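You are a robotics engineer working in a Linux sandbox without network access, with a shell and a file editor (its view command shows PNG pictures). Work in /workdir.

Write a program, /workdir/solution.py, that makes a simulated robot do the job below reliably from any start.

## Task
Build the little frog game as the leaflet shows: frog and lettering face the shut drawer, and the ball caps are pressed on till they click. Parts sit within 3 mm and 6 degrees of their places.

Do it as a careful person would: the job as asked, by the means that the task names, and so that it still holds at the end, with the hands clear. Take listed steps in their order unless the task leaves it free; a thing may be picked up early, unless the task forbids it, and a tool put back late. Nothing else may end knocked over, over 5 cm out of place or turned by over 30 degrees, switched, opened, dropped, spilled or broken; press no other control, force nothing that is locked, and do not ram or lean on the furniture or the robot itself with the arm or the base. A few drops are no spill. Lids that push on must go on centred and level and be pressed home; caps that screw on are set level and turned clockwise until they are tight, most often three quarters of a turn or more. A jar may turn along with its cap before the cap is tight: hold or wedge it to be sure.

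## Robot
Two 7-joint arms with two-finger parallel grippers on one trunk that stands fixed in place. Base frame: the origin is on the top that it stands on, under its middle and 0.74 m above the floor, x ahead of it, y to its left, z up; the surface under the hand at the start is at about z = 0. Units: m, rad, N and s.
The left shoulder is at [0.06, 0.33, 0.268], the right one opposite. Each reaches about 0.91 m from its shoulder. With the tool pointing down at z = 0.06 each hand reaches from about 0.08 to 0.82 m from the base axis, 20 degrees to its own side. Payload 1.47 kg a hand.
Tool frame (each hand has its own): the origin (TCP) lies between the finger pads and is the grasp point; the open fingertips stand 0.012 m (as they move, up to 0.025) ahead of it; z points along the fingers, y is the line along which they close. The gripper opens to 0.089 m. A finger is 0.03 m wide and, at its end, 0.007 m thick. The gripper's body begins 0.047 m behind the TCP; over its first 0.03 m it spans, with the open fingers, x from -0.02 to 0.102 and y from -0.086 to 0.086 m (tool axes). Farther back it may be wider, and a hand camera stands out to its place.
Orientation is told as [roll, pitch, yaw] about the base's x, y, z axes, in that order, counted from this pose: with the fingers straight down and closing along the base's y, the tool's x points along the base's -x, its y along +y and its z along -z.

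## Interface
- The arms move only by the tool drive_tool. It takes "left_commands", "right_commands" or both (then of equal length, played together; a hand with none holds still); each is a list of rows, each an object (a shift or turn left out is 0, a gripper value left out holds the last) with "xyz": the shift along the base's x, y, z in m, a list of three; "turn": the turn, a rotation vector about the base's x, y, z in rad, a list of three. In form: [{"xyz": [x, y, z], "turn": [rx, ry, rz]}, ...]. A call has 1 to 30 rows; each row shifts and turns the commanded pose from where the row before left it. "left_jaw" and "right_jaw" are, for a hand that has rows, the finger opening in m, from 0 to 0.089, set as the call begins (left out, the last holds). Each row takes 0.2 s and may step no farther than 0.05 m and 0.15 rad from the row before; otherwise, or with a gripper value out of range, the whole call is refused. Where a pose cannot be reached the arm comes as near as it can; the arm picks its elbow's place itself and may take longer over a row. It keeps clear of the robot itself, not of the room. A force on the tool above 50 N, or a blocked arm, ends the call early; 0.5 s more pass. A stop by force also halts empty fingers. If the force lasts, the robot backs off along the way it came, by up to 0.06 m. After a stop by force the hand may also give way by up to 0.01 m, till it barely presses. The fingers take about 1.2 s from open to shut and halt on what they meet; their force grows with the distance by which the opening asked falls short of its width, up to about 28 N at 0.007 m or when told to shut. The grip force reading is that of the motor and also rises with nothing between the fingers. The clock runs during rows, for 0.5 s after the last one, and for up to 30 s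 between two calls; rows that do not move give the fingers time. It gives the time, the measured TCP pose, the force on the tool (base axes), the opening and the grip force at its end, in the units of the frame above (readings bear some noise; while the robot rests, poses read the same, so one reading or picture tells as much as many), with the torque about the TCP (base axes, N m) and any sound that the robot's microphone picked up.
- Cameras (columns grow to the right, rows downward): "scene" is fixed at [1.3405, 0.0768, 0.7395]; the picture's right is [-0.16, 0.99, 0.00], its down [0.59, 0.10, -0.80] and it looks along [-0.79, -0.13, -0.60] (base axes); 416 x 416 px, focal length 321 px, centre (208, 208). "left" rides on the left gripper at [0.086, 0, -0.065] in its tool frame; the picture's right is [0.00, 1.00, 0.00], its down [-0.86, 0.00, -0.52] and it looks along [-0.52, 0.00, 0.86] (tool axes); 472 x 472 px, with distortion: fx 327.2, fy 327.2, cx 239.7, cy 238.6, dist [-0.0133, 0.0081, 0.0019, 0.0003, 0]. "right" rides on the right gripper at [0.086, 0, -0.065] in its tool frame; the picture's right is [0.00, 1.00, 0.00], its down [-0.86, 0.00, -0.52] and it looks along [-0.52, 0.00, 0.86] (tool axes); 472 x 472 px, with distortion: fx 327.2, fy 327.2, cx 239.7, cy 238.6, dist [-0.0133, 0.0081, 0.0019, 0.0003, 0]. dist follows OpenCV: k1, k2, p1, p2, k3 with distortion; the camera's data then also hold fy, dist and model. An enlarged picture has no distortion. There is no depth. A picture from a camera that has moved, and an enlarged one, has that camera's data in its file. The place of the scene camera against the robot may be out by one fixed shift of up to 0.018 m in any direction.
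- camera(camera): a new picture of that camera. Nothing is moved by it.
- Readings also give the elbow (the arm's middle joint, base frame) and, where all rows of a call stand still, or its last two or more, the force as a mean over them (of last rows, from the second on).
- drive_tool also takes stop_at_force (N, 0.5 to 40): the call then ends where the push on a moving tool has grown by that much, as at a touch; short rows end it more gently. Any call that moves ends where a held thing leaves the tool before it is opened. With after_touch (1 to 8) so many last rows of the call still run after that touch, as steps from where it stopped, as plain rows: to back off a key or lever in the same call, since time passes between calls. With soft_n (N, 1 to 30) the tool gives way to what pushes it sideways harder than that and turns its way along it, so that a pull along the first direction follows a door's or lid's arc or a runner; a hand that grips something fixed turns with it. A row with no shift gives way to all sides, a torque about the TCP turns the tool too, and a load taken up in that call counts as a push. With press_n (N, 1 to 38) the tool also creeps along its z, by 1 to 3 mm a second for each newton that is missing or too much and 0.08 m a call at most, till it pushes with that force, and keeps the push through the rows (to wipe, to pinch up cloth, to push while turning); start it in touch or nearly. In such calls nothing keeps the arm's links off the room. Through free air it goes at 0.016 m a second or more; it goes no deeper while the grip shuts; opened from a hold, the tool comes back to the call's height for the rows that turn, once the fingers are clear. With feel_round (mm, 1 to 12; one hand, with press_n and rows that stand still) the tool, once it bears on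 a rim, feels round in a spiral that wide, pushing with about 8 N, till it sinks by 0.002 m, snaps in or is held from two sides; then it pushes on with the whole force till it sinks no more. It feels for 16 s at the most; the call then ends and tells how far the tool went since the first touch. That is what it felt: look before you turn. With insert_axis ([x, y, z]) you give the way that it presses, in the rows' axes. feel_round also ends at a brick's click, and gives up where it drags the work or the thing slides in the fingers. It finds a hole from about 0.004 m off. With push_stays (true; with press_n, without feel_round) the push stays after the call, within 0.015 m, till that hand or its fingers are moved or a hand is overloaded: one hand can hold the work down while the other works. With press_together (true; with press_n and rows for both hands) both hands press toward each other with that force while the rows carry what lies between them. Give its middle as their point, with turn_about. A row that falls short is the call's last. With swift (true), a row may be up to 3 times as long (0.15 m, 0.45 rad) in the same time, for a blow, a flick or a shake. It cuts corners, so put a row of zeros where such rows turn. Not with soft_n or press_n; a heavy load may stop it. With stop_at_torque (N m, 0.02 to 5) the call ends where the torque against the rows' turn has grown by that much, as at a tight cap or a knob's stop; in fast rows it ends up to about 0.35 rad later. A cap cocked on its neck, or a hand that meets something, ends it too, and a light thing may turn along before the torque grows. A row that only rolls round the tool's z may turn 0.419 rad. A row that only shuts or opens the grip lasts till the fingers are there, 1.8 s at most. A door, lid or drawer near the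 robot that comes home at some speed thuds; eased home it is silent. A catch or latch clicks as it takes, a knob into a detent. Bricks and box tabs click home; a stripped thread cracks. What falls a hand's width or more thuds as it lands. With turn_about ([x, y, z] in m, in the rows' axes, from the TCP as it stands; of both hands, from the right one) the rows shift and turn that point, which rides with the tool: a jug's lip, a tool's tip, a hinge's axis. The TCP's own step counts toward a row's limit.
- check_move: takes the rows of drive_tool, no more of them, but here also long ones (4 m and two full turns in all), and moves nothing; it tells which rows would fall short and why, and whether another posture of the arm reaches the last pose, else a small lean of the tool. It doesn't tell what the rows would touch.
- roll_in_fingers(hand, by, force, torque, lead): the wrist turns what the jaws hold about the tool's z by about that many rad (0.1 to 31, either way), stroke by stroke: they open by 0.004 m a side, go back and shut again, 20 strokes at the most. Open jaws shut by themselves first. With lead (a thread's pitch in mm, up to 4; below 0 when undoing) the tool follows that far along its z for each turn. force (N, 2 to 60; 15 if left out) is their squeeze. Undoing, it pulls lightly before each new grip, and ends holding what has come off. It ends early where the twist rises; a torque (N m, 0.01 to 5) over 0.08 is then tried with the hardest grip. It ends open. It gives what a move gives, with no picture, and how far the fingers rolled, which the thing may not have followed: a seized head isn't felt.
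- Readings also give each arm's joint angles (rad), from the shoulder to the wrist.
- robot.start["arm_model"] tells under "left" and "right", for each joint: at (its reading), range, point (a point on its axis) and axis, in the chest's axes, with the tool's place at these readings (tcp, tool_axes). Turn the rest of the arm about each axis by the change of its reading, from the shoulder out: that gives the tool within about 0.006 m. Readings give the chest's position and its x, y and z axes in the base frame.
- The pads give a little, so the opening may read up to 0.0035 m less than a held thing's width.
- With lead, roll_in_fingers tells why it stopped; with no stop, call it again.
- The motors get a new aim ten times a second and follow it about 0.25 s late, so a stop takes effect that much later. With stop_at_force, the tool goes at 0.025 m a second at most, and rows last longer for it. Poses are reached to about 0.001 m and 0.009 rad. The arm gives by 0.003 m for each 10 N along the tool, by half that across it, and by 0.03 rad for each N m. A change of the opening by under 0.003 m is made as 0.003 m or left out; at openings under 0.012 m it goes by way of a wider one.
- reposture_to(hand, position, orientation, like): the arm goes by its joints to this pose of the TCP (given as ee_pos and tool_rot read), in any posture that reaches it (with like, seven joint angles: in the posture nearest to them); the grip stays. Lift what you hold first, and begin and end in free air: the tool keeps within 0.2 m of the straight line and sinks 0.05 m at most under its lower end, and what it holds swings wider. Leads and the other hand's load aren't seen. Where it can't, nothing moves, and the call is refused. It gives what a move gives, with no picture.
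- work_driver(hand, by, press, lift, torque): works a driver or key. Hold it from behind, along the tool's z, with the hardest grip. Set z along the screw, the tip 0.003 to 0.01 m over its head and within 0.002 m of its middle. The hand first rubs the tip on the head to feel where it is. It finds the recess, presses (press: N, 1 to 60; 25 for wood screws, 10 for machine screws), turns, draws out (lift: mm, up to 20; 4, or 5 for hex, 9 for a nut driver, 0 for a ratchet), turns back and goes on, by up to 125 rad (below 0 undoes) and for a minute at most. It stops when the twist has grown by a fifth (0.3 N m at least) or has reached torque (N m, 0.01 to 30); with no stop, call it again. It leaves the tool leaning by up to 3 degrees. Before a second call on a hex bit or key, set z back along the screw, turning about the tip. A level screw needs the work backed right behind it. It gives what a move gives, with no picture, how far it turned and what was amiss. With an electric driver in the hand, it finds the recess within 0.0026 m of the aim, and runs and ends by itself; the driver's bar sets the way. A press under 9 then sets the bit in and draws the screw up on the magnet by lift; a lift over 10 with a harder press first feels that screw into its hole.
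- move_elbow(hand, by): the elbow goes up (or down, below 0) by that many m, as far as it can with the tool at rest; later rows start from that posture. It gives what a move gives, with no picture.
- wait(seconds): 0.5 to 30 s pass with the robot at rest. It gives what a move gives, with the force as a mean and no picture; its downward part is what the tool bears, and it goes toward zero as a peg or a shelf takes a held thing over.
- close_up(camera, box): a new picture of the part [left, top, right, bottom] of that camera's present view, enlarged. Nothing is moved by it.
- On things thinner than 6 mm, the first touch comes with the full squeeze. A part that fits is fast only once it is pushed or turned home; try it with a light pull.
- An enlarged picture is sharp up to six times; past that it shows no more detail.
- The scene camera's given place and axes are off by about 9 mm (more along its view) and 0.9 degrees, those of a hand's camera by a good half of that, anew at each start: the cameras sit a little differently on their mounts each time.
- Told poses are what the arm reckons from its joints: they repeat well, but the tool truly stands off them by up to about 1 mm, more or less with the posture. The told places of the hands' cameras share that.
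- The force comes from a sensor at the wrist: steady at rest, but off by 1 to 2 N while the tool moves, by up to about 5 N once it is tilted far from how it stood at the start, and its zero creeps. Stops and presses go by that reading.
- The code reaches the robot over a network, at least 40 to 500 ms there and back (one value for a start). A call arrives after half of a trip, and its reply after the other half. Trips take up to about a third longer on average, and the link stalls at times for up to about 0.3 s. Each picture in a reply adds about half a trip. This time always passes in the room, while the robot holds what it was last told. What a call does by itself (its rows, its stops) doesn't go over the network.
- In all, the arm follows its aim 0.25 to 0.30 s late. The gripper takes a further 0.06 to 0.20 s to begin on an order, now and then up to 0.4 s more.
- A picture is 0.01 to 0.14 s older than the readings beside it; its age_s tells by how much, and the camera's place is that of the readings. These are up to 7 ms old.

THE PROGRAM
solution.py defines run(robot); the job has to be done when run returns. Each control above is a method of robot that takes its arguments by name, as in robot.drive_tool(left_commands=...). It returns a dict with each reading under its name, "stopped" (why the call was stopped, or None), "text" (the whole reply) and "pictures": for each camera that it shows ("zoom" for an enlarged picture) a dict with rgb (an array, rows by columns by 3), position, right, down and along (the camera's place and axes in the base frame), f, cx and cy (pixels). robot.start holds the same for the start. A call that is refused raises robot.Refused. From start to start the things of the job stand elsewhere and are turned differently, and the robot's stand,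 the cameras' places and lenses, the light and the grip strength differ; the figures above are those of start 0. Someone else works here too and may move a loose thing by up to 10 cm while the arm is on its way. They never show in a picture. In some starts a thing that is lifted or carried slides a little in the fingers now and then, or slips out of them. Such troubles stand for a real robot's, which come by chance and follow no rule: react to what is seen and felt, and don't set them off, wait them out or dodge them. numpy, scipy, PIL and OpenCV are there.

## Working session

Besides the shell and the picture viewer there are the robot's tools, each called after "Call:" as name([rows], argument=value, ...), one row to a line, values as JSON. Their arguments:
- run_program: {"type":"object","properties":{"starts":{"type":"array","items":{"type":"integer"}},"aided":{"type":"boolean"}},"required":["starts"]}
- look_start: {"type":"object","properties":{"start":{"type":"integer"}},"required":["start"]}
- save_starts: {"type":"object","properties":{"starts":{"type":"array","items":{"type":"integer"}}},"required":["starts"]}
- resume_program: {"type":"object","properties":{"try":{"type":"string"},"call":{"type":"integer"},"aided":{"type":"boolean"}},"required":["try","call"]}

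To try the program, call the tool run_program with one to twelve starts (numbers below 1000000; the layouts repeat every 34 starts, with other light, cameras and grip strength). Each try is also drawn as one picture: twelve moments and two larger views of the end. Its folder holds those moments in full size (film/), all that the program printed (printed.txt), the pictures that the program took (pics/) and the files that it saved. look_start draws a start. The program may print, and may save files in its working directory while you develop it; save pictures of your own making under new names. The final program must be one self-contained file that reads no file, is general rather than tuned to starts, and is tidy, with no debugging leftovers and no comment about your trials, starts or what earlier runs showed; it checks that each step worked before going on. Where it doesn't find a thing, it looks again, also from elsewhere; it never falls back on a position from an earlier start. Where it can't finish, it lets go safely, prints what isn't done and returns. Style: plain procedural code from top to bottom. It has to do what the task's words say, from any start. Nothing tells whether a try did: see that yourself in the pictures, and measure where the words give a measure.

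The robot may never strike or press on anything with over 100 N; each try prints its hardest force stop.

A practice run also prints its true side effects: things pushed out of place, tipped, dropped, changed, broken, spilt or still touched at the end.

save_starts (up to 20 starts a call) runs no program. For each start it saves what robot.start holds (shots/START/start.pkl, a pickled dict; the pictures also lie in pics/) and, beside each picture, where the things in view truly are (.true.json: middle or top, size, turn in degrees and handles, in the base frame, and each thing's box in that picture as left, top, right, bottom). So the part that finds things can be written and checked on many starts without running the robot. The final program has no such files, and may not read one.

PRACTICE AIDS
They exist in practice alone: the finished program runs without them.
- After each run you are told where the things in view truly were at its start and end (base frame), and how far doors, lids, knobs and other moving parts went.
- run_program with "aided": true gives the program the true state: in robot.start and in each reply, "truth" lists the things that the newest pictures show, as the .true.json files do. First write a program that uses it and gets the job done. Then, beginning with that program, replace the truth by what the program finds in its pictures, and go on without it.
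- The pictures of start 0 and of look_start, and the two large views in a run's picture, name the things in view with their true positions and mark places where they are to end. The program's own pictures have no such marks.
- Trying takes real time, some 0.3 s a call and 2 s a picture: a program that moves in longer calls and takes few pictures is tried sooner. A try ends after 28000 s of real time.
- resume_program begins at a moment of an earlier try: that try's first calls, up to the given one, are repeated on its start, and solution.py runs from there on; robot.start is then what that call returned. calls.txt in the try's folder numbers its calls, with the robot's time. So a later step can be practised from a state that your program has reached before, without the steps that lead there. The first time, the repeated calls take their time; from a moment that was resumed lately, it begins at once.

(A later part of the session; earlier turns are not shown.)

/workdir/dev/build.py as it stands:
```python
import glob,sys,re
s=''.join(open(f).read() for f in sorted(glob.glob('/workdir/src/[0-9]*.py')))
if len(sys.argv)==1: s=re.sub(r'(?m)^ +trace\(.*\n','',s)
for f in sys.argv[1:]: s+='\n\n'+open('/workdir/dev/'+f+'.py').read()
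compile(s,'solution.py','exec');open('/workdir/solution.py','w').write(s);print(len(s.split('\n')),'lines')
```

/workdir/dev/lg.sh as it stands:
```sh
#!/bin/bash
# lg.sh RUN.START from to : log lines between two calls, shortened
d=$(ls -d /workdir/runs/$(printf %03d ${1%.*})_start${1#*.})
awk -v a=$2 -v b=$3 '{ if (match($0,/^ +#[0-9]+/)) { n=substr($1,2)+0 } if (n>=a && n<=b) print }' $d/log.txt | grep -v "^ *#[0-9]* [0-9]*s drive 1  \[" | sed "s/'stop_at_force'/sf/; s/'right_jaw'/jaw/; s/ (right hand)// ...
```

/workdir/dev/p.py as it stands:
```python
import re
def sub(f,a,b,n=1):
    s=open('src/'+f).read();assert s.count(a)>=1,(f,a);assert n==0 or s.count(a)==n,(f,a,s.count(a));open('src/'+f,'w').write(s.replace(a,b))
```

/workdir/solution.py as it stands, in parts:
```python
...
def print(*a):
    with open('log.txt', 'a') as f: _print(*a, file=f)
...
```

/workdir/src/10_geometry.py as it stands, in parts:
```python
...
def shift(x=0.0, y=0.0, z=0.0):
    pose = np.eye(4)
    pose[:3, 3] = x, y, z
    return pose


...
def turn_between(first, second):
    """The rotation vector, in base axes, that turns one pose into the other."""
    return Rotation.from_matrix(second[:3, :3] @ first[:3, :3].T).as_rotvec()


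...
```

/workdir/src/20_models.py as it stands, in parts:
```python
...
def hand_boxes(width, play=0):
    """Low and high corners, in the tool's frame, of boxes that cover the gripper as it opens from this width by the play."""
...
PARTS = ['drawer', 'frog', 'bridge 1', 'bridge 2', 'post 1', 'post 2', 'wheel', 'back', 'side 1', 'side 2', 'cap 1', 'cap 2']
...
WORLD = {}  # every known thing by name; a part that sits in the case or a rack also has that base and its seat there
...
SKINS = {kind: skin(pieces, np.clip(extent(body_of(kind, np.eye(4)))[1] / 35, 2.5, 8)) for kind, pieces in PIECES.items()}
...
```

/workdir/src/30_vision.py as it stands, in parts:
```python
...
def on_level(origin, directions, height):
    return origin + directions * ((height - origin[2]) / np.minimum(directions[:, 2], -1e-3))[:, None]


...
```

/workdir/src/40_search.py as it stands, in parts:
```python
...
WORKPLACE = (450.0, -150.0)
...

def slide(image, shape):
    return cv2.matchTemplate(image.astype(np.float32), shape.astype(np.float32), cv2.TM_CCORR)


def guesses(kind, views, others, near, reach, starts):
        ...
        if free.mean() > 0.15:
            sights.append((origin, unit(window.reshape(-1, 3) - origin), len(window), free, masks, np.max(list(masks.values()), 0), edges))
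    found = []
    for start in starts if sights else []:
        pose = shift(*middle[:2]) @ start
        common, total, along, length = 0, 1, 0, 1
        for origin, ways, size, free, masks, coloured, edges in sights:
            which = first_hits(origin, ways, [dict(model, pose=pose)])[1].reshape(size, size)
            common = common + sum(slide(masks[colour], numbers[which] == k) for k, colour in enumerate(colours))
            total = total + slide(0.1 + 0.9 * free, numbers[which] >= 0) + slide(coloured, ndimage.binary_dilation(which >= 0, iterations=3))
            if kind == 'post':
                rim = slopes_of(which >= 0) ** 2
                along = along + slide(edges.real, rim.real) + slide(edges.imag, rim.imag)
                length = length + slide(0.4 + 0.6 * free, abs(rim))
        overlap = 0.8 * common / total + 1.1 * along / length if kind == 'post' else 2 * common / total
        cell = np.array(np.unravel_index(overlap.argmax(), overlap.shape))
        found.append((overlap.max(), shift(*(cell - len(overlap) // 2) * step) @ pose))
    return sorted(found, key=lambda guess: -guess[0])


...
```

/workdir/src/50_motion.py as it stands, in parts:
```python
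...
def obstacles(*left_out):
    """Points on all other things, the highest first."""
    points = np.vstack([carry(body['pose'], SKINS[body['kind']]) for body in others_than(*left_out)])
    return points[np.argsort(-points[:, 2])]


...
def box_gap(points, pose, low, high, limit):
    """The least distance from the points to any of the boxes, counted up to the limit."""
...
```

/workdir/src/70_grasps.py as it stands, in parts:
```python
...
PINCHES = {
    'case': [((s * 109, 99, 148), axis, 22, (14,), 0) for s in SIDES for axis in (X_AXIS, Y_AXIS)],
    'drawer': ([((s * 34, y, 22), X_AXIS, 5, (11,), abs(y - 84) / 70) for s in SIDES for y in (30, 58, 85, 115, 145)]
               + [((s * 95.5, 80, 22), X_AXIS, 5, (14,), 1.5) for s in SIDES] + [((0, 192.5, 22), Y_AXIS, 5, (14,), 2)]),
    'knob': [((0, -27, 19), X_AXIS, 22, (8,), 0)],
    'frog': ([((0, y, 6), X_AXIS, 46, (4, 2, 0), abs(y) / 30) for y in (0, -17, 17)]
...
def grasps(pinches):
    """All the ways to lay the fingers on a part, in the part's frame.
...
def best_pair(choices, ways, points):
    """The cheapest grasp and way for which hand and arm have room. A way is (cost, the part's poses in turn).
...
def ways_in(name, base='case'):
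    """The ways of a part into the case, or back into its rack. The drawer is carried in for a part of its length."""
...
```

```bash
cd /workdir; dev/lg.sh 47.456 56 150 'move_|jaw: 0.089' | cut -c1-170
```

```text
 #56 view 21 scene
 #57 view 22 scene
 * lane 1 [0. 0. 0. 0. 0. -0.] []
 * grasp drawer 0.79 [34. 58. 35.6 127.3 -127.3 0. ] 19 None
 #58 166s drive 8 {jaw: 0.019} [693.3 -241.9 228.1] F [-0.3 0.2 0.3] w 19.2 j [0.1 -0.7] 
 #59 172s drive 4 {sf: 10, jaw: 0.019} [692.9 -240.8 104.8] F [-0.1 0.2 0.3] w 19.2 j [0.1 -0.7] 
 #60 view 23 right
 * confirm drawer 0.82 0.72 [-0.3 -0.2 0.2 -0. 0. -0.1]
 #61 175s drive 3 {sf: 5} [693.7 -241.6 36.4] F [-0.1 0.5 0.5] w 19.2 j [0.1 -0.7] 
 #62 177s drive 2 {jaw: 0.0} [693.7 -241.6 36.4] F [0.1 0.4 0.7] w 4.7 j [0.1 -0.7] 
 #64 179s drive 1 {sf: 15} [693.5 -240.8 61.3] F [-0.3 0.3 -1.7] w 4.7 j [0.1 -0.7] 
 #65 186s drive 30 [366.5 -250.9 252.4] F [0.4 0.5 -1.4] w 4.7 j [0.1 2.3] 
 #66 187s drive 2 [347.8 -253.6 252.3] F [-0.2 0.4 -1.8] w 4.7 j [0.1 2.5] 
 #67 196s drive 7 {sf: 10} [346.9 -252.1 47.2] F [0.3 0.6 -1.8] w 4.7 j [0.2 2.5] 
 #68 view 24 right
 #69 view 25 scene
 * refit case scene 0.93 335 [-0.1 0.1 0.1 -0. 0. -0. ]
 * hold 2 0.7 [0.2 0.3 -0.8 0.2 -0. 0.1]
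 #70 204s drive 30 {sf: 4} [398.3 -198.4 46.6] F [0.5 0.3 -1.6] w 4.7 j [0.3 2.7] 
 #71 206s drive 21 {sf: 4} [407.7 -189.2 46.2] F [-0.5 0.5 1.2] w 4.7 j [0.3 2.7] stopped in row 7: FORCE
 * follow [0.7 -37.4 0.1 0.1 0.1 -0.1]
 #72 207s drive 2 {jaw: 0.013} [407.6 -189.4 46.2] F [-0.2 0.1 0.1] w 12.7 j [0.3 2.7] 
 #74 211s drive 4 {sf: 15} [407.5 -190.1 101.1] F [0.1 0.3 0.4] w 12.7 j [0.3 2.7] 
 * grasp drawer 0.15 [0. -27. 36. 127.3 -127.3 0. ] 36 None
 #75 213s drive 7 {jaw: 0.036} [323.9 -227.6 239.9] F [0.1 0.3 0.2] w 35.9 j [0.2 2.6] 
 #76 214s move_ 0 {'hand': 'right', 'by': 0.3} [324.3 -227.5 240. ] F [0.1 0.5 0.2] w 35.9 j [0.2 2.6] 
 #77 220s drive 4 {sf: 10, jaw: 0.036} [323.8 -227.5 115.7] F [0.2 0.4 0.3] w 35.9 j [0.3 2.6] 
 #78 220s move_ 0 {'hand': 'right', 'by': 0.3} [323.9 -227.5 115.9] F [0.3 0.4 0.4] w 35.9 j [0.3 2.6] 
 #79 view 26 right
 * refit case right 0.84 26 [0.5 0.5 0.1 -0. 0. -0. ]
 * confirm drawer 0.09 [-2.2 -1.5 -0.1 0. 0.1 -0.2]
 * AGAIN case
=== STATE again79 call 79
 #80 225s drive 18 {jaw: 0.089} [578.6 -80.5 309.5] F [0. 0.2 0.3] w 88.4 j [0.2 1. ] 
 #81 view 27 right
 #82 view 28 scene
 * AGAIN found case [498.2 -40.4 0.2 0. 0. -42.8] moved [0.3 -0. ]
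 * grasp drawer 0.12 [0. -27. 36. 127.3 127.3 -0. ] 36 None
 #83 229s drive 12 {jaw: 0.036} [324.1 -227.5 227.3] F [0.4 0.4 0.2] w 35.6 j [0. -0.5] 
 #84 234s drive 4 {sf: 10, jaw: 0.036} [324.6 -228.3 115.5] F [0.2 0.5 0.1] w 35.6 j [0.1 -0.5] 
 #85 view 29 right
 * refit case right 0.0 0 [-0. 0. 0. 0. 0. 0.]
 * confirm drawer 0.72 [1.5 -1.2 -0.1 0.1 -0. -0. ]
 #86 238s drive 3 {sf: 5} [324.7 -229.6 61.1] F [-0.2 0.2 1.2] w 35.6 j [0.1 -0.5] stopped in row 3: FORCE
 #87 239s drive 2 [323.9 -230. 115.8] F [0. 0.6 0.2] w 35.6 j [0.1 -0.5] 
 * grasp drawer 0.13 [0. -27. 36. 127.3 127.3 -0. ] 36 None
 #88 view 30 right
 * refit case right 0.0 0 [-0. 0. 0. 0. 0. 0.]
 * confirm drawer 0.72 [-0.1 -1.1 -0.3 0.2 -0. -0. ]
 #89 242s drive 3 {sf: 5} [324.5 -229.5 61.3] F [0. 0. 1.] w 35.6 j [0.1 -0.5] stopped in row 3: FORCE
 #90 244s drive 2 [323.4 -230.8 114.8] F [0.3 0.4 0.3] w 35.6 j [0.1 -0.5] 
 * grasp drawer 0.15 [0. -27. 36. 127.3 127.3 -0. ] 36 None
 #91 view 31 right
 * refit case right 0.0 0 [-0. 0. 0. 0. 0. 0.]
 * confirm drawer 0.65 [-0.5 0.4 -0.2 0.1 0. -0.1]
 #92 247s drive 3 {sf: 5} [322.8 -230.2 44.5] F [0.1 0.5 0.3] w 35.6 j [0.1 -0.5] 
 #93 249s drive 30 {sf: 5} [330.1 -222.4 44.4] F [0.4 0.1 0.3] w 35.6 j [0.1 -0.5] stopped in row 5: FORCE
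 #94 252s drive 30 {sf: 3} [336.4 -215.6 45. ] F [0.2 0.4 0.2] w 35.6 j [0.1 -0.5] stopped in row 11: FORCE
 * shut [0.8 -102.1 0. 0.3 -0.1 -0.4]
 #95 254s drive 7 [325. -227.3 114.6] F [0.3 0.6 0.3] w 35.6 j [0.1 -0.5] 
 #96 view 32 right
 * refit case right 0.0 0 [-0. 0. 0. 0. 0. 0.]
 * seat drawer 1 0.0 0 [0. 0. 0. 0. 0. -0.]
 * DOUBT drawer
 #97 260s drive 23 {jaw: 0.089} [487.8 -146.6 310.3] F [0.4 0.6 -0.1] w 88.9 j [0.5 1.9] 
 #98 view 33 right
 #99 264s drive 17 {jaw: 0.089} [557. -7.9 310. ] F [0.4 0.5 -0.1] w 88.9 j [0.6 0.2] 
 #100 265s move_ 0 {'hand': 'right', 'by': 0.3} [557.5 -9.3 309.9] F [0.1 0.8 0.1] w 88.9 j [0.4 0.1] 
 #101 view 34 right
 #102 269s drive 17 {jaw: 0.089} [401.2 -15.2 311.2] F [0.1 0.3 -0.3] w 88.9 j [0.6 -2. ] 
 #103 view 35 right
 #104 view 36 scene
 * refit case right 0.89 861 [-0.2 -0.1 0.5 -0. 0.1 -0. ]
 * seat drawer 4 0.0 0 [0. 0. 0. 0. 0. 0.]
 * AGAIN drawer
=== STATE again104 call 104
 #105 276s drive 24 {jaw: 0.089} [562.1 -96.8 310.3] F [0.4 0.8 0.1] w 88.9 j [0.4 1. ] 
 #106 view 37 right
 #107 view 38 scene
 * AGAIN found drawer [349.6 -199.6 0.1 0. 0. -43.1] moved [-73.6 -78.7]
 * TROUBLE the drawer isn't in its place
 * grasp drawer 0.09 [0. -27. 36. 127.3 -127.3 0. ] 36 None
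 #108 280s drive 16 {jaw: 0.036} [331.3 -219.3 227.6] F [0. 0.5 -0.1] w 36.4 j [0.4 2.5] 
 #109 282s move_ 0 {'hand': 'right', 'by': 0.3} [331.4 -218.8 227.2] F [0.2 0.6 0. ] w 36.4 j [0.2 2.6] 
 #110 287s drive 4 {sf: 10, jaw: 0.036} [331. -218.8 106.1] F [0.1 0.5 0.3] w 36.4 j [0.3 2.6] 
 #111 288s move_ 0 {'hand': 'right', 'by': 0.3} [331.2 -218.8 106.4] F [0. 0.6 0.2] w 36.4 j [0.3 2.6] 
 #112 view 39 right
 * refit case right 0.6 43 [0.4 0.6 -0.1 0. 0. -0. ]
 * confirm drawer 0.65 [1.1 3.1 0.3 -0.1 0.1 -0. ]
 * AGAIN case
=== STATE again112 call 112
 #113 293s drive 20 {jaw: 0.089} [579.6 -79.4 310.8] F [-0.4 0.3 0.3] w 88.9 j [0.2 1. ] 
 #114 view 40 right
 #115 view 41 scene
 * AGAIN found case [498.2 -40.6 0.2 -0. 0. -42.9] moved [0.2 -0.3]
 * grasp drawer 0.09 [0. -27. 36. 127.3 -127.3 0. ] 36 None
 #116 298s drive 16 {jaw: 0.036} [331.3 -218. 226.2] F [0. 0.8 0.3] w 35.9 j [0.2 2.6] 
 #117 299s move_ 0 {'hand': 'right', 'by': 0.3} [331.7 -217.9 226.4] F [0. 0.9 0.3] w 35.9 j [0.2 2.6] 
 #118 304s drive 4 {sf: 10, jaw: 0.036} [331. -219.2 106.6] F [-0.3 0.5 0.3] w 35.9 j [0.3 2.6] 
 #119 305s move_ 0 {'hand': 'right', 'by': 0.3} [331.2 -219.1 106.9] F [-0.4 0.5 0.4] w 35.9 j [0.3 2.6] 
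 #120 view 42 right
 * refit case right 0.61 41 [0.3 0.9 -0.1 0. -0. 0. ]
 * confirm drawer 0.64 [0.7 3.7 0.4 -0.2 0.1 0.1]
 #121 309s drive 3 {sf: 5} [331.4 -218.7 35.8] F [0. 0.8 0.4] w 35.9 j [0.3 2.6] 
 #122 316s drive 30 {sf: 5} [390.9 -156. 44.1] F [-0.6 -0.1 -0.1] w 35.9 j [0.4 2.9] 
 #123 317s drive 5 {sf: 5} [401.4 -145.6 46.4] F [-0.3 0.6 0.1] w 35.9 j [0.4 2.9] 
 #124 320s drive 19 {sf: 3} [406.5 -139.4 44.8] F [0.1 0.7 0.2] w 35.9 j [0.4 2.9] stopped in row 10: FORCE
 * shut [0.5 1.4 -0.4 0.1 -0.3 -0.2]
 #125 322s drive 6 [395.1 -151.4 115.4] F [0. 0.5 0.5] w 35.9 j [0.4 2.8] 
 #126 view 43 right
 * refit case right 0.73 156 [0.2 0.1 0.1 -0. 0. -0. ]
 * seat drawer 1 0.94 108 [0.9 -2.6 -1. 0.5 0.1 -0.2]
 * DOUBT drawer
 #127 325s drive 11 {jaw: 0.089} [486.8 -146.1 309.8] F [-0.1 0.9 0.2] w 88.9 j [0.3 1.9] 
 #128 view 44 right
 #129 329s drive 17 {jaw: 0.089} [557.7 -7.1 310.2] F [0. 0.6 0.2] w 88.9 j [0.5 0.1] 
 #130 330s move_ 0 {'hand': 'right', 'by': 0.3} [557.9 -7.6 310.3] F [-0.1 0.6 0.1] w 88.9 j [0.5 0.1] 
 #131 view 45 right
 #132 335s drive 17 {jaw: 0.089} [401.5 -15.8 310.3] F [-0.2 0.8 0. ] w 88.9 j [0.7 -2. ] 
 #133 view 46 right
 #134 view 47 scene
 * refit case right 0.88 852 [-0.4 0. 0.5 -0. 0. 0.1]
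 * seat drawer 4 0.88 185 [0.7 -2.8 -0.2 0.1 -0. -0.3]
 * TROUBLE the drawer isn't in its place
 * grasp drawer 0.5 [0. -27. 36. 127.3 127.3 -0. ] 36 None
 #135 342s drive 27 {jaw: 0.036} [404.3 -143.1 226. ] F [-0.1 0.4 0.4] w 35.9 j [0.7 -0.5] 
 #136 343s move_ 0 {'hand': 'right', 'by': 0.3} [403.8 -142.6 225.7] F [0.3 0.3 0.1] w 35.9 j [0.4 -0.4] 
 #137 348s drive 3 {sf: 10, jaw: 0.036} [403.7 -142.9 116. ] F [-0.3 0.7 0.6] w 35.9 j [0.4 -0.4] 
 #138 view 48 right
 * refit case right 0.95 111 [0.2 0.1 0.3 -0. 0. -0. ]
 * confirm drawer 0.93 [0.3 0.1 0.1 -0.1 -0. -0. ]
 #139 352s drive 3 {sf: 5} [404.4 -142.7 45.3] F [0. 0.4 0.5] w 35.9 j [0.4 -0.2] 
 #140 353s drive 2 {sf: 5} [402. -143.7 45.4] F [0. 0.8 0.3] w 35.9 j [0.4 -0.3] 
 #141 356s drive 18 {sf: 3} [408.5 -137.2 45.8] F [-0.4 0.1 0.4] w 35.9 j [0.4 -0.2] stopped in row 12: FORCE
 * shut [0.1 3.9 0.3 -0.2 -0. 0.3]
 #142 358s drive 7 [398.2 -148.3 115.3] F [0.1 0.5 0.3] w 35.9 j [0.4 -0.4] 
 #143 view 49 right
 * refit case right 0.95 95 [0. 0.3 0.3 -0. 0. 0. ]
 * seat drawer 1 0.93 71 [1.3 -0. 0.1 -0.1 -0. 0.1]
=== STATE frog call 143
 * grasp frog 0.5 [0. 0. 29.2 127.3 127.3 -0. ] 60 None
 #144 368s drive 30 {jaw: 0.06} [458.2 -338.4 239. ] F [-0.4 0.9 0. ] w 60.1 j [0.3 1.2] 
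 #145 370s drive 5 {jaw: 0.06} [458.7 -376. 238.5] F [0. 0.4 0.5] w 60.1 j [0.3 1.5] 
 #146 376s drive 4 {sf: 10, jaw: 0.06} [457.1 -376.2 99.4] F [-0.2 0.9 0.6] w 60.1 j [0.3 1.5] 
 #147 view 50 right
 * confirm frog 0.92 0.93 [-0.5 -0.3 0.1 0. -0. 0.3]
 #148 380s drive 3 {sf: 5} [459.1 -375.4 29.6] F [0. 0.6 0.2] w 60.1 j [0.3 1.6] 
 #149 382s drive 2 {jaw: 0.0} [459.1 -375.5 29.7] F [-0.3 0.7 0.5] w 46.0 j [0.3 1.6] 
```

```bash
cd /workdir; python dev/build.py; python -m pyflakes solution.py 2>&1 | head; awk 'length>140' solution.py | wc -l; awk '{print length}' solution.py | sort -n | tail -1; grep -n "trace\|print(" solution.py; sed -n 1,60p solution.py; python - <<'E'
import ast,re
s=open('/workdir/solution.py').read();t=ast.parse(s)
names=[n.name for n in t.body if isinstance(n,(ast.FunctionDef,ast.ClassDef))]+[x.id for n in t.body if isinstance(n,ast.Assign) for y in n.targets for x in ast.walk(y) if isinstance(x,ast.Name)]+[(a.asname or a.name) for n in t.body if isinstance(n,(ast.Import,ast.ImportFrom)) for a in n.names]
print('unused',[n for n in set(names) if len(re.findall(r'\b%s\b'%n,s))<2])
fn=[n.name for n in t.body if isinstance(n,ast.FunctionDef)]
print('dups',[n for n in set(fn) if fn.count(n)>1])
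for f in t.body:
    if isinstance(f,ast.FunctionDef):
        st={x.id for x in ast.walk(f) if isinstance(x,ast.Name) and isinstance(x.ctx,ast.Store)}|{a.arg for x in ast.walk(f) if isinstance(x,ast.arguments) for a in x.args}
        ld={x.id for x in ast.walk(f) if isinstance(x,ast.Name) and isinstance(x.ctx,ast.Load)}
        if st-ld-{'_'}: print(f.name,'unused local',st-ld-{'_'})
        if st&set(fn): print(f.name,'shadows',st&set(fn))
E
```

```text
2309 lines
python3.13: No module named pyflakes
7
156
2305:        print(f'Stopped: {trouble}.')
2308:    print('Not done: ' + ', '.join(undone) + '.' if undone else 'The game is built.')
"""Builds the little frog game in the order of its leaflet.

Every part is known by a model made of convex pieces. It is found by matching
that model to the colours and edges in the pictures, taken with a grasp that
fits both where it lies and where it goes, measured again in the hand, put in
by feel and then checked in its place. The right arm does the work.

Lengths are in mm, angles in rad, and poses are 4 x 4 matrices.
"""
import bisect
import contextlib
import functools
import itertools

import cv2
import numpy as np
from numpy.linalg import inv, norm
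from scipy import ndimage, optimize, sparse, spatial
from scipy.spatial.transform import Rotation

PI = np.pi
DEG = PI / 180
X_AXIS, Y_AXIS, Z_AXIS = np.eye(3)


# ---------------------------------------------------------------- geometry

def shift(x=0.0, y=0.0, z=0.0):
    pose = np.eye(4)
    pose[:3, 3] = x, y, z
    return pose


def spin(vector):
    pose = np.eye(4)
    pose[:3, :3] = cv2.Rodrigues(np.asarray(vector, float))[0]
    return pose


def frame(axes, place):
    pose = shift(*place)
    pose[:3, :3] = Rotation.from_matrix(axes).as_matrix()
    return pose


def twist(six):
    return shift(*six[:3]) @ spin(six[3:])


def flat(x, y, yaw, z=0.0):
    return shift(x, y, z) @ spin(yaw * Z_AXIS)


def carry(pose, points):
    return np.asarray(points, float) @ pose[:3, :3].T + pose[:3, 3]


def turn_between(first, second):
    """The rotation vector, in base axes, that turns one pose into the other."""
    return Rotation.from_matrix(second[:3, :3] @ first[:3, :3].T).as_rotvec()
unused ['on_level']
dups []
slab shadows {'outline'}
flat_in_pads shadows {'slide'}
measure_hold shadows {'slide'}
```

```bash
cd /workdir; awk 'length>140 {print FILENAME":"FNR": "$0}' src/*.py; grep -n "on_level" src/*.py dev/*.py | cut -c1-100; grep -n -A6 "^def slab" src/20_models.py; cat dev/build.py
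```

```text
src/40_search.py:136:             total = total + slide(0.1 + 0.9 * free, numbers[which] >= 0) + slide(coloured, ndimage.binary_dilation(which >= 0, iterations=3))
src/60_survey.py:6: REACHES = {'case': 130, 'drawer': 80, 'board rack': 90, 'peg rack': 110, 'back': 60, 'side': 60, 'post': 36}  # from a spot of colour to the middle
src/70_grasps.py:15:     'post': ([((0, 0, z), axis, width, (10, 6, 3, 0), cost + (26 - z) / 15) for z in (26, 10) for axis, width, cost in ((X_AXIS, 12, 0), (Y_AXIS, 18, 0.2))]
src/70_grasps.py:131:         if room > 0 and all(box_gap(SKINS[kind], tool @ shift(z=-back), *hand_boxes(span + play), 2) > 1.5 for back, play in ((0, 4), (20, 8))):
src/70_grasps.py:136:                     cost += 0.5 * max(0, sum(norm(turn_between(tool, old)) < 0.4 and norm(tool[:3, 3] - old[:3, 3]) < 20 for old in used) - 2)
src/70_grasps.py:219:             pair = best_pair([dict(grasp, reserve=0.05) for grasp in grasps(PINCHES[WORLD[name]['kind']])], ways_in(name), obstacles(*PARTS))
src/70_grasps.py:241:             cost = 2 * ('hole' in colours[1:]) + (np.ptp(heights) > 3) + norm((middle + moves[-1])[:2] - WORKPLACE) / 150 - min(room, 70) / 10
src/30_vision.py:68:def on_level(origin, directions, height):
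import glob,sys,re
s=''.join(open(f).read() for f in sorted(glob.glob('/workdir/src/[0-9]*.py')))
if len(sys.argv)==1: s=re.sub(r'(?m)^ +trace\(.*\n','',s)
for f in sys.argv[1:]: s+='\n\n'+open('/workdir/dev/'+f+'.py').read()
compile(s,'solution.py','exec');open('/workdir/solution.py','w').write(s);print(len(s.split('\n')),'lines')
```

```bash
cd /workdir; grep -n -A6 "def slab" src/*.py; python - <<'E'
exec(open('dev/p.py').read())
sub('30_vision.py','''def on_level(origin, directions, height):
    return origin + directions * ((height - origin[2]) / np.minimum(directions[:, 2], -1e-3))[:, None]


''','')
sub('40_search.py','''def slide(image, shape):
''','''def correlate(image, shape):
''')
sub('40_search.py','''            common = common + sum(slide(masks[colour], numbers[which] == k) for k, colour in enumerate(colours))
            total = total + slide(0.1 + 0.9 * free, numbers[which] >= 0) + slide(coloured, ndimage.binary_dilation(which >= 0, iterations=3))
''','''            common += sum(correlate(masks[colour], numbers[which] == k) for k, colour in enumerate(colours))
            total += correlate(0.1 + 0.9 * free, numbers[which] >= 0)
            total += correlate(coloured, ndimage.binary_dilation(which >= 0, iterations=3))
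''')
sub('40_search.py','''                along = along + slide(edges.real, rim.real) + slide(edges.imag, rim.imag)
                length = length + slide(0.4 + 0.6 * free, abs(rim))
''','''                along += correlate(edges.real, rim.real) + correlate(edges.imag, rim.imag)
                length += correlate(0.4 + 0.6 * free, abs(rim))
''')
sub('60_survey.py',"""REACHES = {'case': 130, 'drawer': 80, 'board rack': 90, 'peg rack': 110, 'back': 60, 'side': 60, 'post': 36}  # from a spot of colour to the middle
""","""# How far a thing's middle may lie from a spot of its colour.
REACHES = {'case': 130, 'drawer': 80, 'board rack': 90, 'peg rack': 110, 'back': 60, 'side': 60, 'post': 36}
""")
sub('70_grasps.py',"""cost + (26 - z) / 15) for z in (26, 10) for axis""","""cost + (26 - z) / 15)
               for z in (26, 10) for axis""")
sub('70_grasps.py',"""        if room > 0 and all(box_gap(SKINS[kind], tool @ shift(z=-back), *hand_boxes(span + play), 2) > 1.5 for back, play in ((0, 4), (20, 8))):
""","""        own_gaps = (box_gap(SKINS[kind], tool @ shift(z=-back), *hand_boxes(span + play), 2) for back, play in ((0, 4), (20, 8)))
        if room > 0 and all(gap > 1.5 for gap in own_gaps):
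""")
sub('70_grasps.py',"""                    cost += 0.5 * max(0, sum(norm(turn_between(tool, old)) < 0.4 and norm(tool[:3, 3] - old[:3, 3]) < 20 for old in used) - 2)
                    found.append(dict(grasp, cost=grasp['cost'] + cost, jaw=span + play))
""","""                    repeats = sum(norm(turn_between(tool, old)) < 0.4 and norm(tool[:3, 3] - old[:3, 3]) < 20 for old in used)
                    found.append(dict(grasp, cost=grasp['cost'] + cost + 0.5 * max(0, repeats - 2), jaw=span + play))
""")
sub('70_grasps.py',"""            pair = best_pair([dict(grasp, reserve=0.05) for grasp in grasps(PINCHES[WORLD[name]['kind']])], ways_in(name), obstacles(*PARTS))
""","""            choices = [dict(grasp, reserve=0.05) for grasp in grasps(PINCHES[WORLD[name]['kind']])]
            pair = best_pair(choices, ways_in(name), obstacles(*PARTS))
""")
sub('70_grasps.py',"""            cost = 2 * ('hole' in colours[1:]) + (np.ptp(heights) > 3) + norm((middle + moves[-1])[:2] - WORKPLACE) / 150 - min(room, 70) / 10
""","""            cost = norm((middle + moves[-1])[:2] - WORKPLACE) / 150 - min(room, 70) / 10
            cost += 2 * ('hole' in colours[1:]) + (np.ptp(heights) > 3)
""")
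E
export OMP_NUM_THREADS=1 OPENBLAS_NUM_THREADS=1; python dev/posttest.py 0,6,13; python dev/lanes.py 3 20; cat src/20_models.py
```

```text
src/10_geometry.py:93:def slab(colour, outline, half):
src/10_geometry.py-94-    """An outline in x and z, as thick along y as twice half."""
src/10_geometry.py-95-    return solid(colour, [(x, y, z) for x, z in outline for y in (-half, half)])
src/10_geometry.py-96-
src/10_geometry.py-97-
src/10_geometry.py-98-def lathe(colour, profile, pose=np.eye(4), sides=24):
src/10_geometry.py-99-    angles = np.arange(sides) * 2 * PI / sides
0 47.450 again157 [323.  18.   6.] merit 0.64 score 0.63 overlap 0.66 err 2.7  2.0s
6 48.461 post40 [327.  53.   6.] merit 0.71 score 0.65 overlap 0.77 err 2.5  2.8s
13 48.463 post16 [317. 103.   6.] merit 0.73 score 0.73 overlap 0.73 err 1.2  2.1s
3: 16 steps 10mm -80deg ['frog', 'wheel'] walk (np.int64(17), np.float64(0.6772985515422318))  aside [ 530. -287.] aside [ 290. -110.] [] 59.3s
20: 15 steps 0mm 75deg [] walk (np.int64(16), np.float64(0.6915549952498279))  [('cap 1', np.float64(3.0))] 42.7s


# ---------------------------------------------------------------- the parts

FLOOR, DECK = 9.0, 58.0
SHORT_TOP, TALL_TOP, PIN_TOP = 93.0, 168.0, 177.0
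LEAN = 1 / np.tan(60 * DEG)  # how far the leaflet's face leans back for each mm of height
SIDES = (-1, 1)
ALONG_X, ALONG_Y = spin(PI / 2 * Y_AXIS), spin(PI / 2 * X_AXIS)


def sockets(height, places):
    """Square holes in a top at that height, each given by its x, y and half sizes."""
    return [box('hole', (x - w, x + w), (y - d, y + d), (height, height + 0.02)) for x, y, w, d in places]


def case_pieces():
    """Origin on the table under the middle; the opening faces -y."""
    pieces = [box('green', (-120, 120), (-110, 110), (3, FLOOR)),
              box('green', (-120, 120), (100, 110), (FLOOR, DECK - 12))]
    pieces += [box('green', (s * 100, s * 120), (-110, 110), (FLOOR, DECK - 12)) for s in SIDES]
    pieces += [box('cream', (-120, 120), (-110, 110), (DECK - 12, DECK))]
    pieces += [lathe('hole', [(16, DECK), (16, DECK + 0.02)], shift(x, y)) for x in (-68, 0, 68) for y in (-64, 2, 64)]
    pieces += sockets(DECK, [(x + s * 23.5, 2, 4.2, 4.6) for x in (-68, 68) for s in SIDES] + [(s * 26, -64, 4.6, 6.6) for s in SIDES])
    for s in SIDES:
        pieces += [box('green', (s * 98, s * 120), (-110, -88), (DECK, SHORT_TOP)),
                   box('green', (s * 98, s * 120), (88, 110), (DECK, TALL_TOP)),
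                   lathe('steel', [(3.7, TALL_TOP), (3.7, PIN_TOP - 2), (2.6, PIN_TOP)], shift(s * 110, 100)),
                   lathe('steel', [(3, DECK), (3, DECK + 7), (1.8, DECK + 9)], shift(0, 2 + s * 22))]
    return pieces


def drawer_pieces():
    """Origin at the bottom, in the middle of the front plate's back; the knob faces -y."""
    flank = [(98, 0), (98, 185), (93, 195)]
    pieces = [solid('wood', [(s * x, y, z) for s in SIDES for x, y in flank for z in (0, 4)]),
              box('wood', (-93, 93), (190, 195), (4, 32))]
    for s in SIDES:
        pieces += [solid('wood', [(s * x, y, z) for x, y in flank + [(93, 0)] for z in (4, 32)]),
                   box('wood', (s * 31.5, s * 36.5), (0, 190), (4, 32))]
    knob = shift(0, -8, 19) @ ALONG_Y
    return pieces + [box('yellow', (-108, 108), (-7.8, 0), (0.5, 37)), lathe('red', [(5.5, 0), (5.5, 9)], knob),
                     lathe('red', [(5.5, 9), (11, 13), (11, 20.5), (6.5, 23.5)], knob)]


def frog_pieces():
    """Origin under the middle of its plate; it faces -y."""
    pieces = [box('frog', (-23, 23), (-29, 29), (0, 10)), egg('frog', (0, 5, 29.5), (18, 24.5, 17), -0.58)]
    for s in SIDES:
        pieces += [egg('frog', (s * 16.3, 10.7, 21), (6.3, 16.4, 9.7), -0.1), egg('frog', (s * 12, -17, 21), (3.7, 3.7, 12))]
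    pieces += [egg('frog', (0, -18.4, 38), (16.4, 16.7, 5.4), 0.16), egg('red', (0, -9.4, 45), (13.9, 11.5, 7.4)),
               egg('frog', (0, -14.1, 56), (17.8, 18.8, 6), -0.49)]
    return pieces + [egg('yellow', (s * 10, -10, 61), (5, 5, 5)) for s in SIDES]


def peg(colour, x, half_x, half_y):
    return solid(colour, [(x + i * (half_x - cut), j * (half_y - cut), z)
                          for i in SIDES for j in SIDES for cut, z in ((0, 0), (0, -8), (2, -10))])


def bridge_pieces():
    """Origin between its shoulders."""
    ring = [[(r * np.cos(a), 17 + r * np.sin(a)) for r in (19, 29)] for a in np.linspace(0, PI, 9)]
    return ([peg('blue', s * 23.5, 3.6, 4) for s in SIDES]
            + [box('blue', (s * 19, s * 29), (-6, 6), (0, 17)) for s in SIDES]
            + [slab('blue', first + second, 6) for first, second in zip(ring, ring[1:])])


def post_pieces():
    """Origin at its shoulder; the notch runs along x."""
    prongs = [solid('black', [(x, s * y, z) for x in (-6, 6) for y, z in ((3, 27), (9, 27), (9, 40), (6, 40), (3, 33))])
              for s in SIDES]
    return [peg('black', 0, 4, 6), box('black', (-6, 6), (-9, 9), (0, 27))] + prongs


def wheel_pieces():
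    """Origin in its middle; the axle runs along x."""
    return ([lathe('steel', [(1.5, -31), (2.4, -29), (2.4, 29), (1.5, 31)], ALONG_X), lathe('red', [(4.9, -19), (4.9, 19)], ALONG_X)]
            + [box('red', (-16, 16), (-19, 19), (-1.3, 1.3), spin(s * PI / 4 * X_AXIS)) for s in SIDES])


def cap_pieces():
    """Origin under the middle of its foot."""
    return [lathe('red', [(12.5, 0), (12.5, 11), (7, 13)]),
            lathe('red', [(7, 13), (11, 18), (12.5, 24), (10.5, 31), (5.2, 35)])]


def back_pieces():
    """Origin in the middle of the bottom edge; the lettering faces -y."""
    arc = [(x, 132 - 147.3 + np.sqrt(147.3 ** 2 - x * x)) for x in np.linspace(-103, 103, 17)]
    return [slab('yellow', [(-103, 0), (103, 0)] + arc, 3), box('red', (-55, 55), (-3.2, -3), (72, 112))]


def side_pieces():
    """Origin in the middle of the bottom edge; the tall end is at +x."""
    return [slab('yellow', [(-93, 0), (93, 0), (93, 98), (60, 94), (-93, 30)], 3)]


@functools.lru_cache(maxsize=64)
def hand_boxes(width, play=0):
    """Low and high corners, in the tool's frame, of boxes that cover the gripper as it opens from this width by the play."""
    half, tip = width / 2, finger_tip(width)
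    fingers = [(16, 7, 38.5, 0), (9, 14, 40, 8.5), (14, 17, 50, 39), (8, 28, 60, 45), (8, 48, 90, 58)]
    boxes = [((-x, x), (s * half, s * (half + play / 2 + y)), (tip - far, tip - near)) for x, y, far, near in fingers for s in SIDES]
    boxes += [((-24, 24), (-52, 52), (-100, -46)), ((-37, 37), (-52, 52), (-160, -100)), ((-46, 46), (-46, 46), (-230, -160)),
              ((-58, -24), (-16, 16), (-122, -78)), ((24, 112), (-16, 16), (-104, -78)), ((72, 112), (-16, 16), (-78, -62))]
    return np.sort(np.array(boxes, float), axis=2).transpose(2, 0, 1)


def finger_tip(width):
    """How far the finger tips stand ahead of the tool's origin at this opening."""
    return np.sqrt(55 ** 2 - (width / 2 - 9) ** 2) - 30


def hand_body(pose, width):
    low, high = hand_boxes(width)
    return dict(pose=pose, pieces=[box('hand', *zip(a, b)) for a, b in zip(low[:10], high[:10])]
                + [box('hand', (-24, 24), (-52, 52), (-160, -46))])


def arm_body(chain, tool):
    """The arm's links and the hand's camera, as they hide things from the scene camera."""
    ball = egg('hand', (0, 0, 0), (52, 52, 52))['corners'][::5]
    ends = np.vstack([chain[[0, 3, 4, 6]], carry(tool, (0, 0, -150))])
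    links = [solid('hand', np.vstack([first + ball, second + ball])) for first, second in zip(ends, ends[1:])]
    return dict(pose=np.eye(4), pieces=links + [box('hand', (24, 112), (-16, 16), (-104, -62), tool)])


PIECES = {'case': case_pieces(), 'drawer': drawer_pieces(), 'frog': frog_pieces(), 'bridge': bridge_pieces(),
          'post': post_pieces(), 'wheel': wheel_pieces(), 'cap': cap_pieces(), 'back': back_pieces(), 'side': side_pieces()}
PIECES['peg rack'] = [box('wood', (-125, 125), (-40, 40), (0, 16.5))] + sockets(16.5, [(x, 0, 4.6, 6.6) for x in (-95, -45)])
PIECES['peg rack'] += sockets(16.5, [(x, s * 23.5, 4.6, 4.2) for x in (25, 100) for s in SIDES])
PIECES['board rack'] = [box('wood', (-120, 120), (-70, 70), (0, 22))] + sockets(22, [(0, y, 104.5, 3.6) for y in (-50, 0, 50)])
PIECES['leaflet'] = [solid('paper', [(x, y, z) for x in (-230, 230) for y, z in ((0, 0), (268 * LEAN, 268), (197, 0))])]
PIECES['robot'] = [box('steel', (-120, 85), (-33, 33), (0, 112)), lathe('steel', [(20, 0), (20, 500)])]
PIECES['robot'] += [lathe('steel', [(68, 0), (68, height)], shift(60, y)) for y, height in ((-330, 330), (330, 580))]

SLOTS = {'peg rack': [('post', flat(x, 0, 0, 16)) for x in (-95, -45)] + [('bridge', flat(x, 0, PI / 2, 16)) for x in (25, 100)],
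         'board rack': [('back', shift(0, 50, 4))] + [('side', shift(0, y, 4)) for y in (0, -50)]}
PARTS = ['drawer', 'frog', 'bridge 1', 'bridge 2', 'post 1', 'post 2', 'wheel', 'back', 'side 1', 'side 2', 'cap 1', 'cap 2']
BOARDS = ('back', 'side')
WORLD = {}  # every known thing by name; a part that sits in the case or a rack also has that base and its seat there


def body_of(kind, pose):
    return dict(kind=kind, pose=pose, pieces=PIECES[kind])


def corners_of(body):
    return carry(body['pose'], np.vstack([piece['corners'] for piece in body['pieces']]))


def extent(body):
    """The middle of a body and the radius of a ball round it."""
    corners = corners_of(body)
    middle = (corners.min(0) + corners.max(0)) / 2
    return middle, norm(corners - middle, axis=1).max()


SKINS = {kind: skin(pieces, np.clip(extent(body_of(kind, np.eye(4)))[1] / 35, 2.5, 8)) for kind, pieces in PIECES.items()}


def contents(name):
    return [part for part, body in WORLD.items() if body.get('base') == name]


def filled(kind, pose):
    """A body with the parts that sit in it; a rack that isn't known yet is full."""
    slots = [(WORLD[part]['kind'], WORLD[part]['seat']) for part in contents(kind)] if kind in WORLD else SLOTS.get(kind, [])
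    extra = [solid(piece['colour'], carry(slot, piece['corners'])) for part, slot in slots for piece in PIECES[part]]
    return dict(kind=kind, pose=pose, pieces=PIECES[kind] + extra)


def move_base(name, pose):
    """Sets the pose of a thing, and of the parts that sit in it."""
    WORLD[name]['pose'] = pose
    for part in contents(name):
        WORLD[part]['pose'] = pose @ WORLD[part]['seat']
```

```bash
cd /workdir; ls; ls src backup; wc -l src/*.py solution.py
```

```text
backup
dev
pics
runs
shots
solution.py
src
start0
backup:
solution_v1.py
src_v1
src_v2a
src_v2b
src_v2c
src_v2d
src_v2e
src_v3
src_v3b
src_v3c

src:
10_geometry.py
20_models.py
30_vision.py
40_search.py
50_motion.py
60_survey.py
70_grasps.py
75_lane.py
80_handling.py
90_steps.py
   117 src/10_geometry.py
   178 src/20_models.py
   217 src/30_vision.py
   196 src/40_search.py
   313 src/50_motion.py
   240 src/60_survey.py
   289 src/70_grasps.py
   127 src/75_lane.py
   413 src/80_handling.py
   235 src/90_steps.py
  2308 solution.py
  4633 total
```

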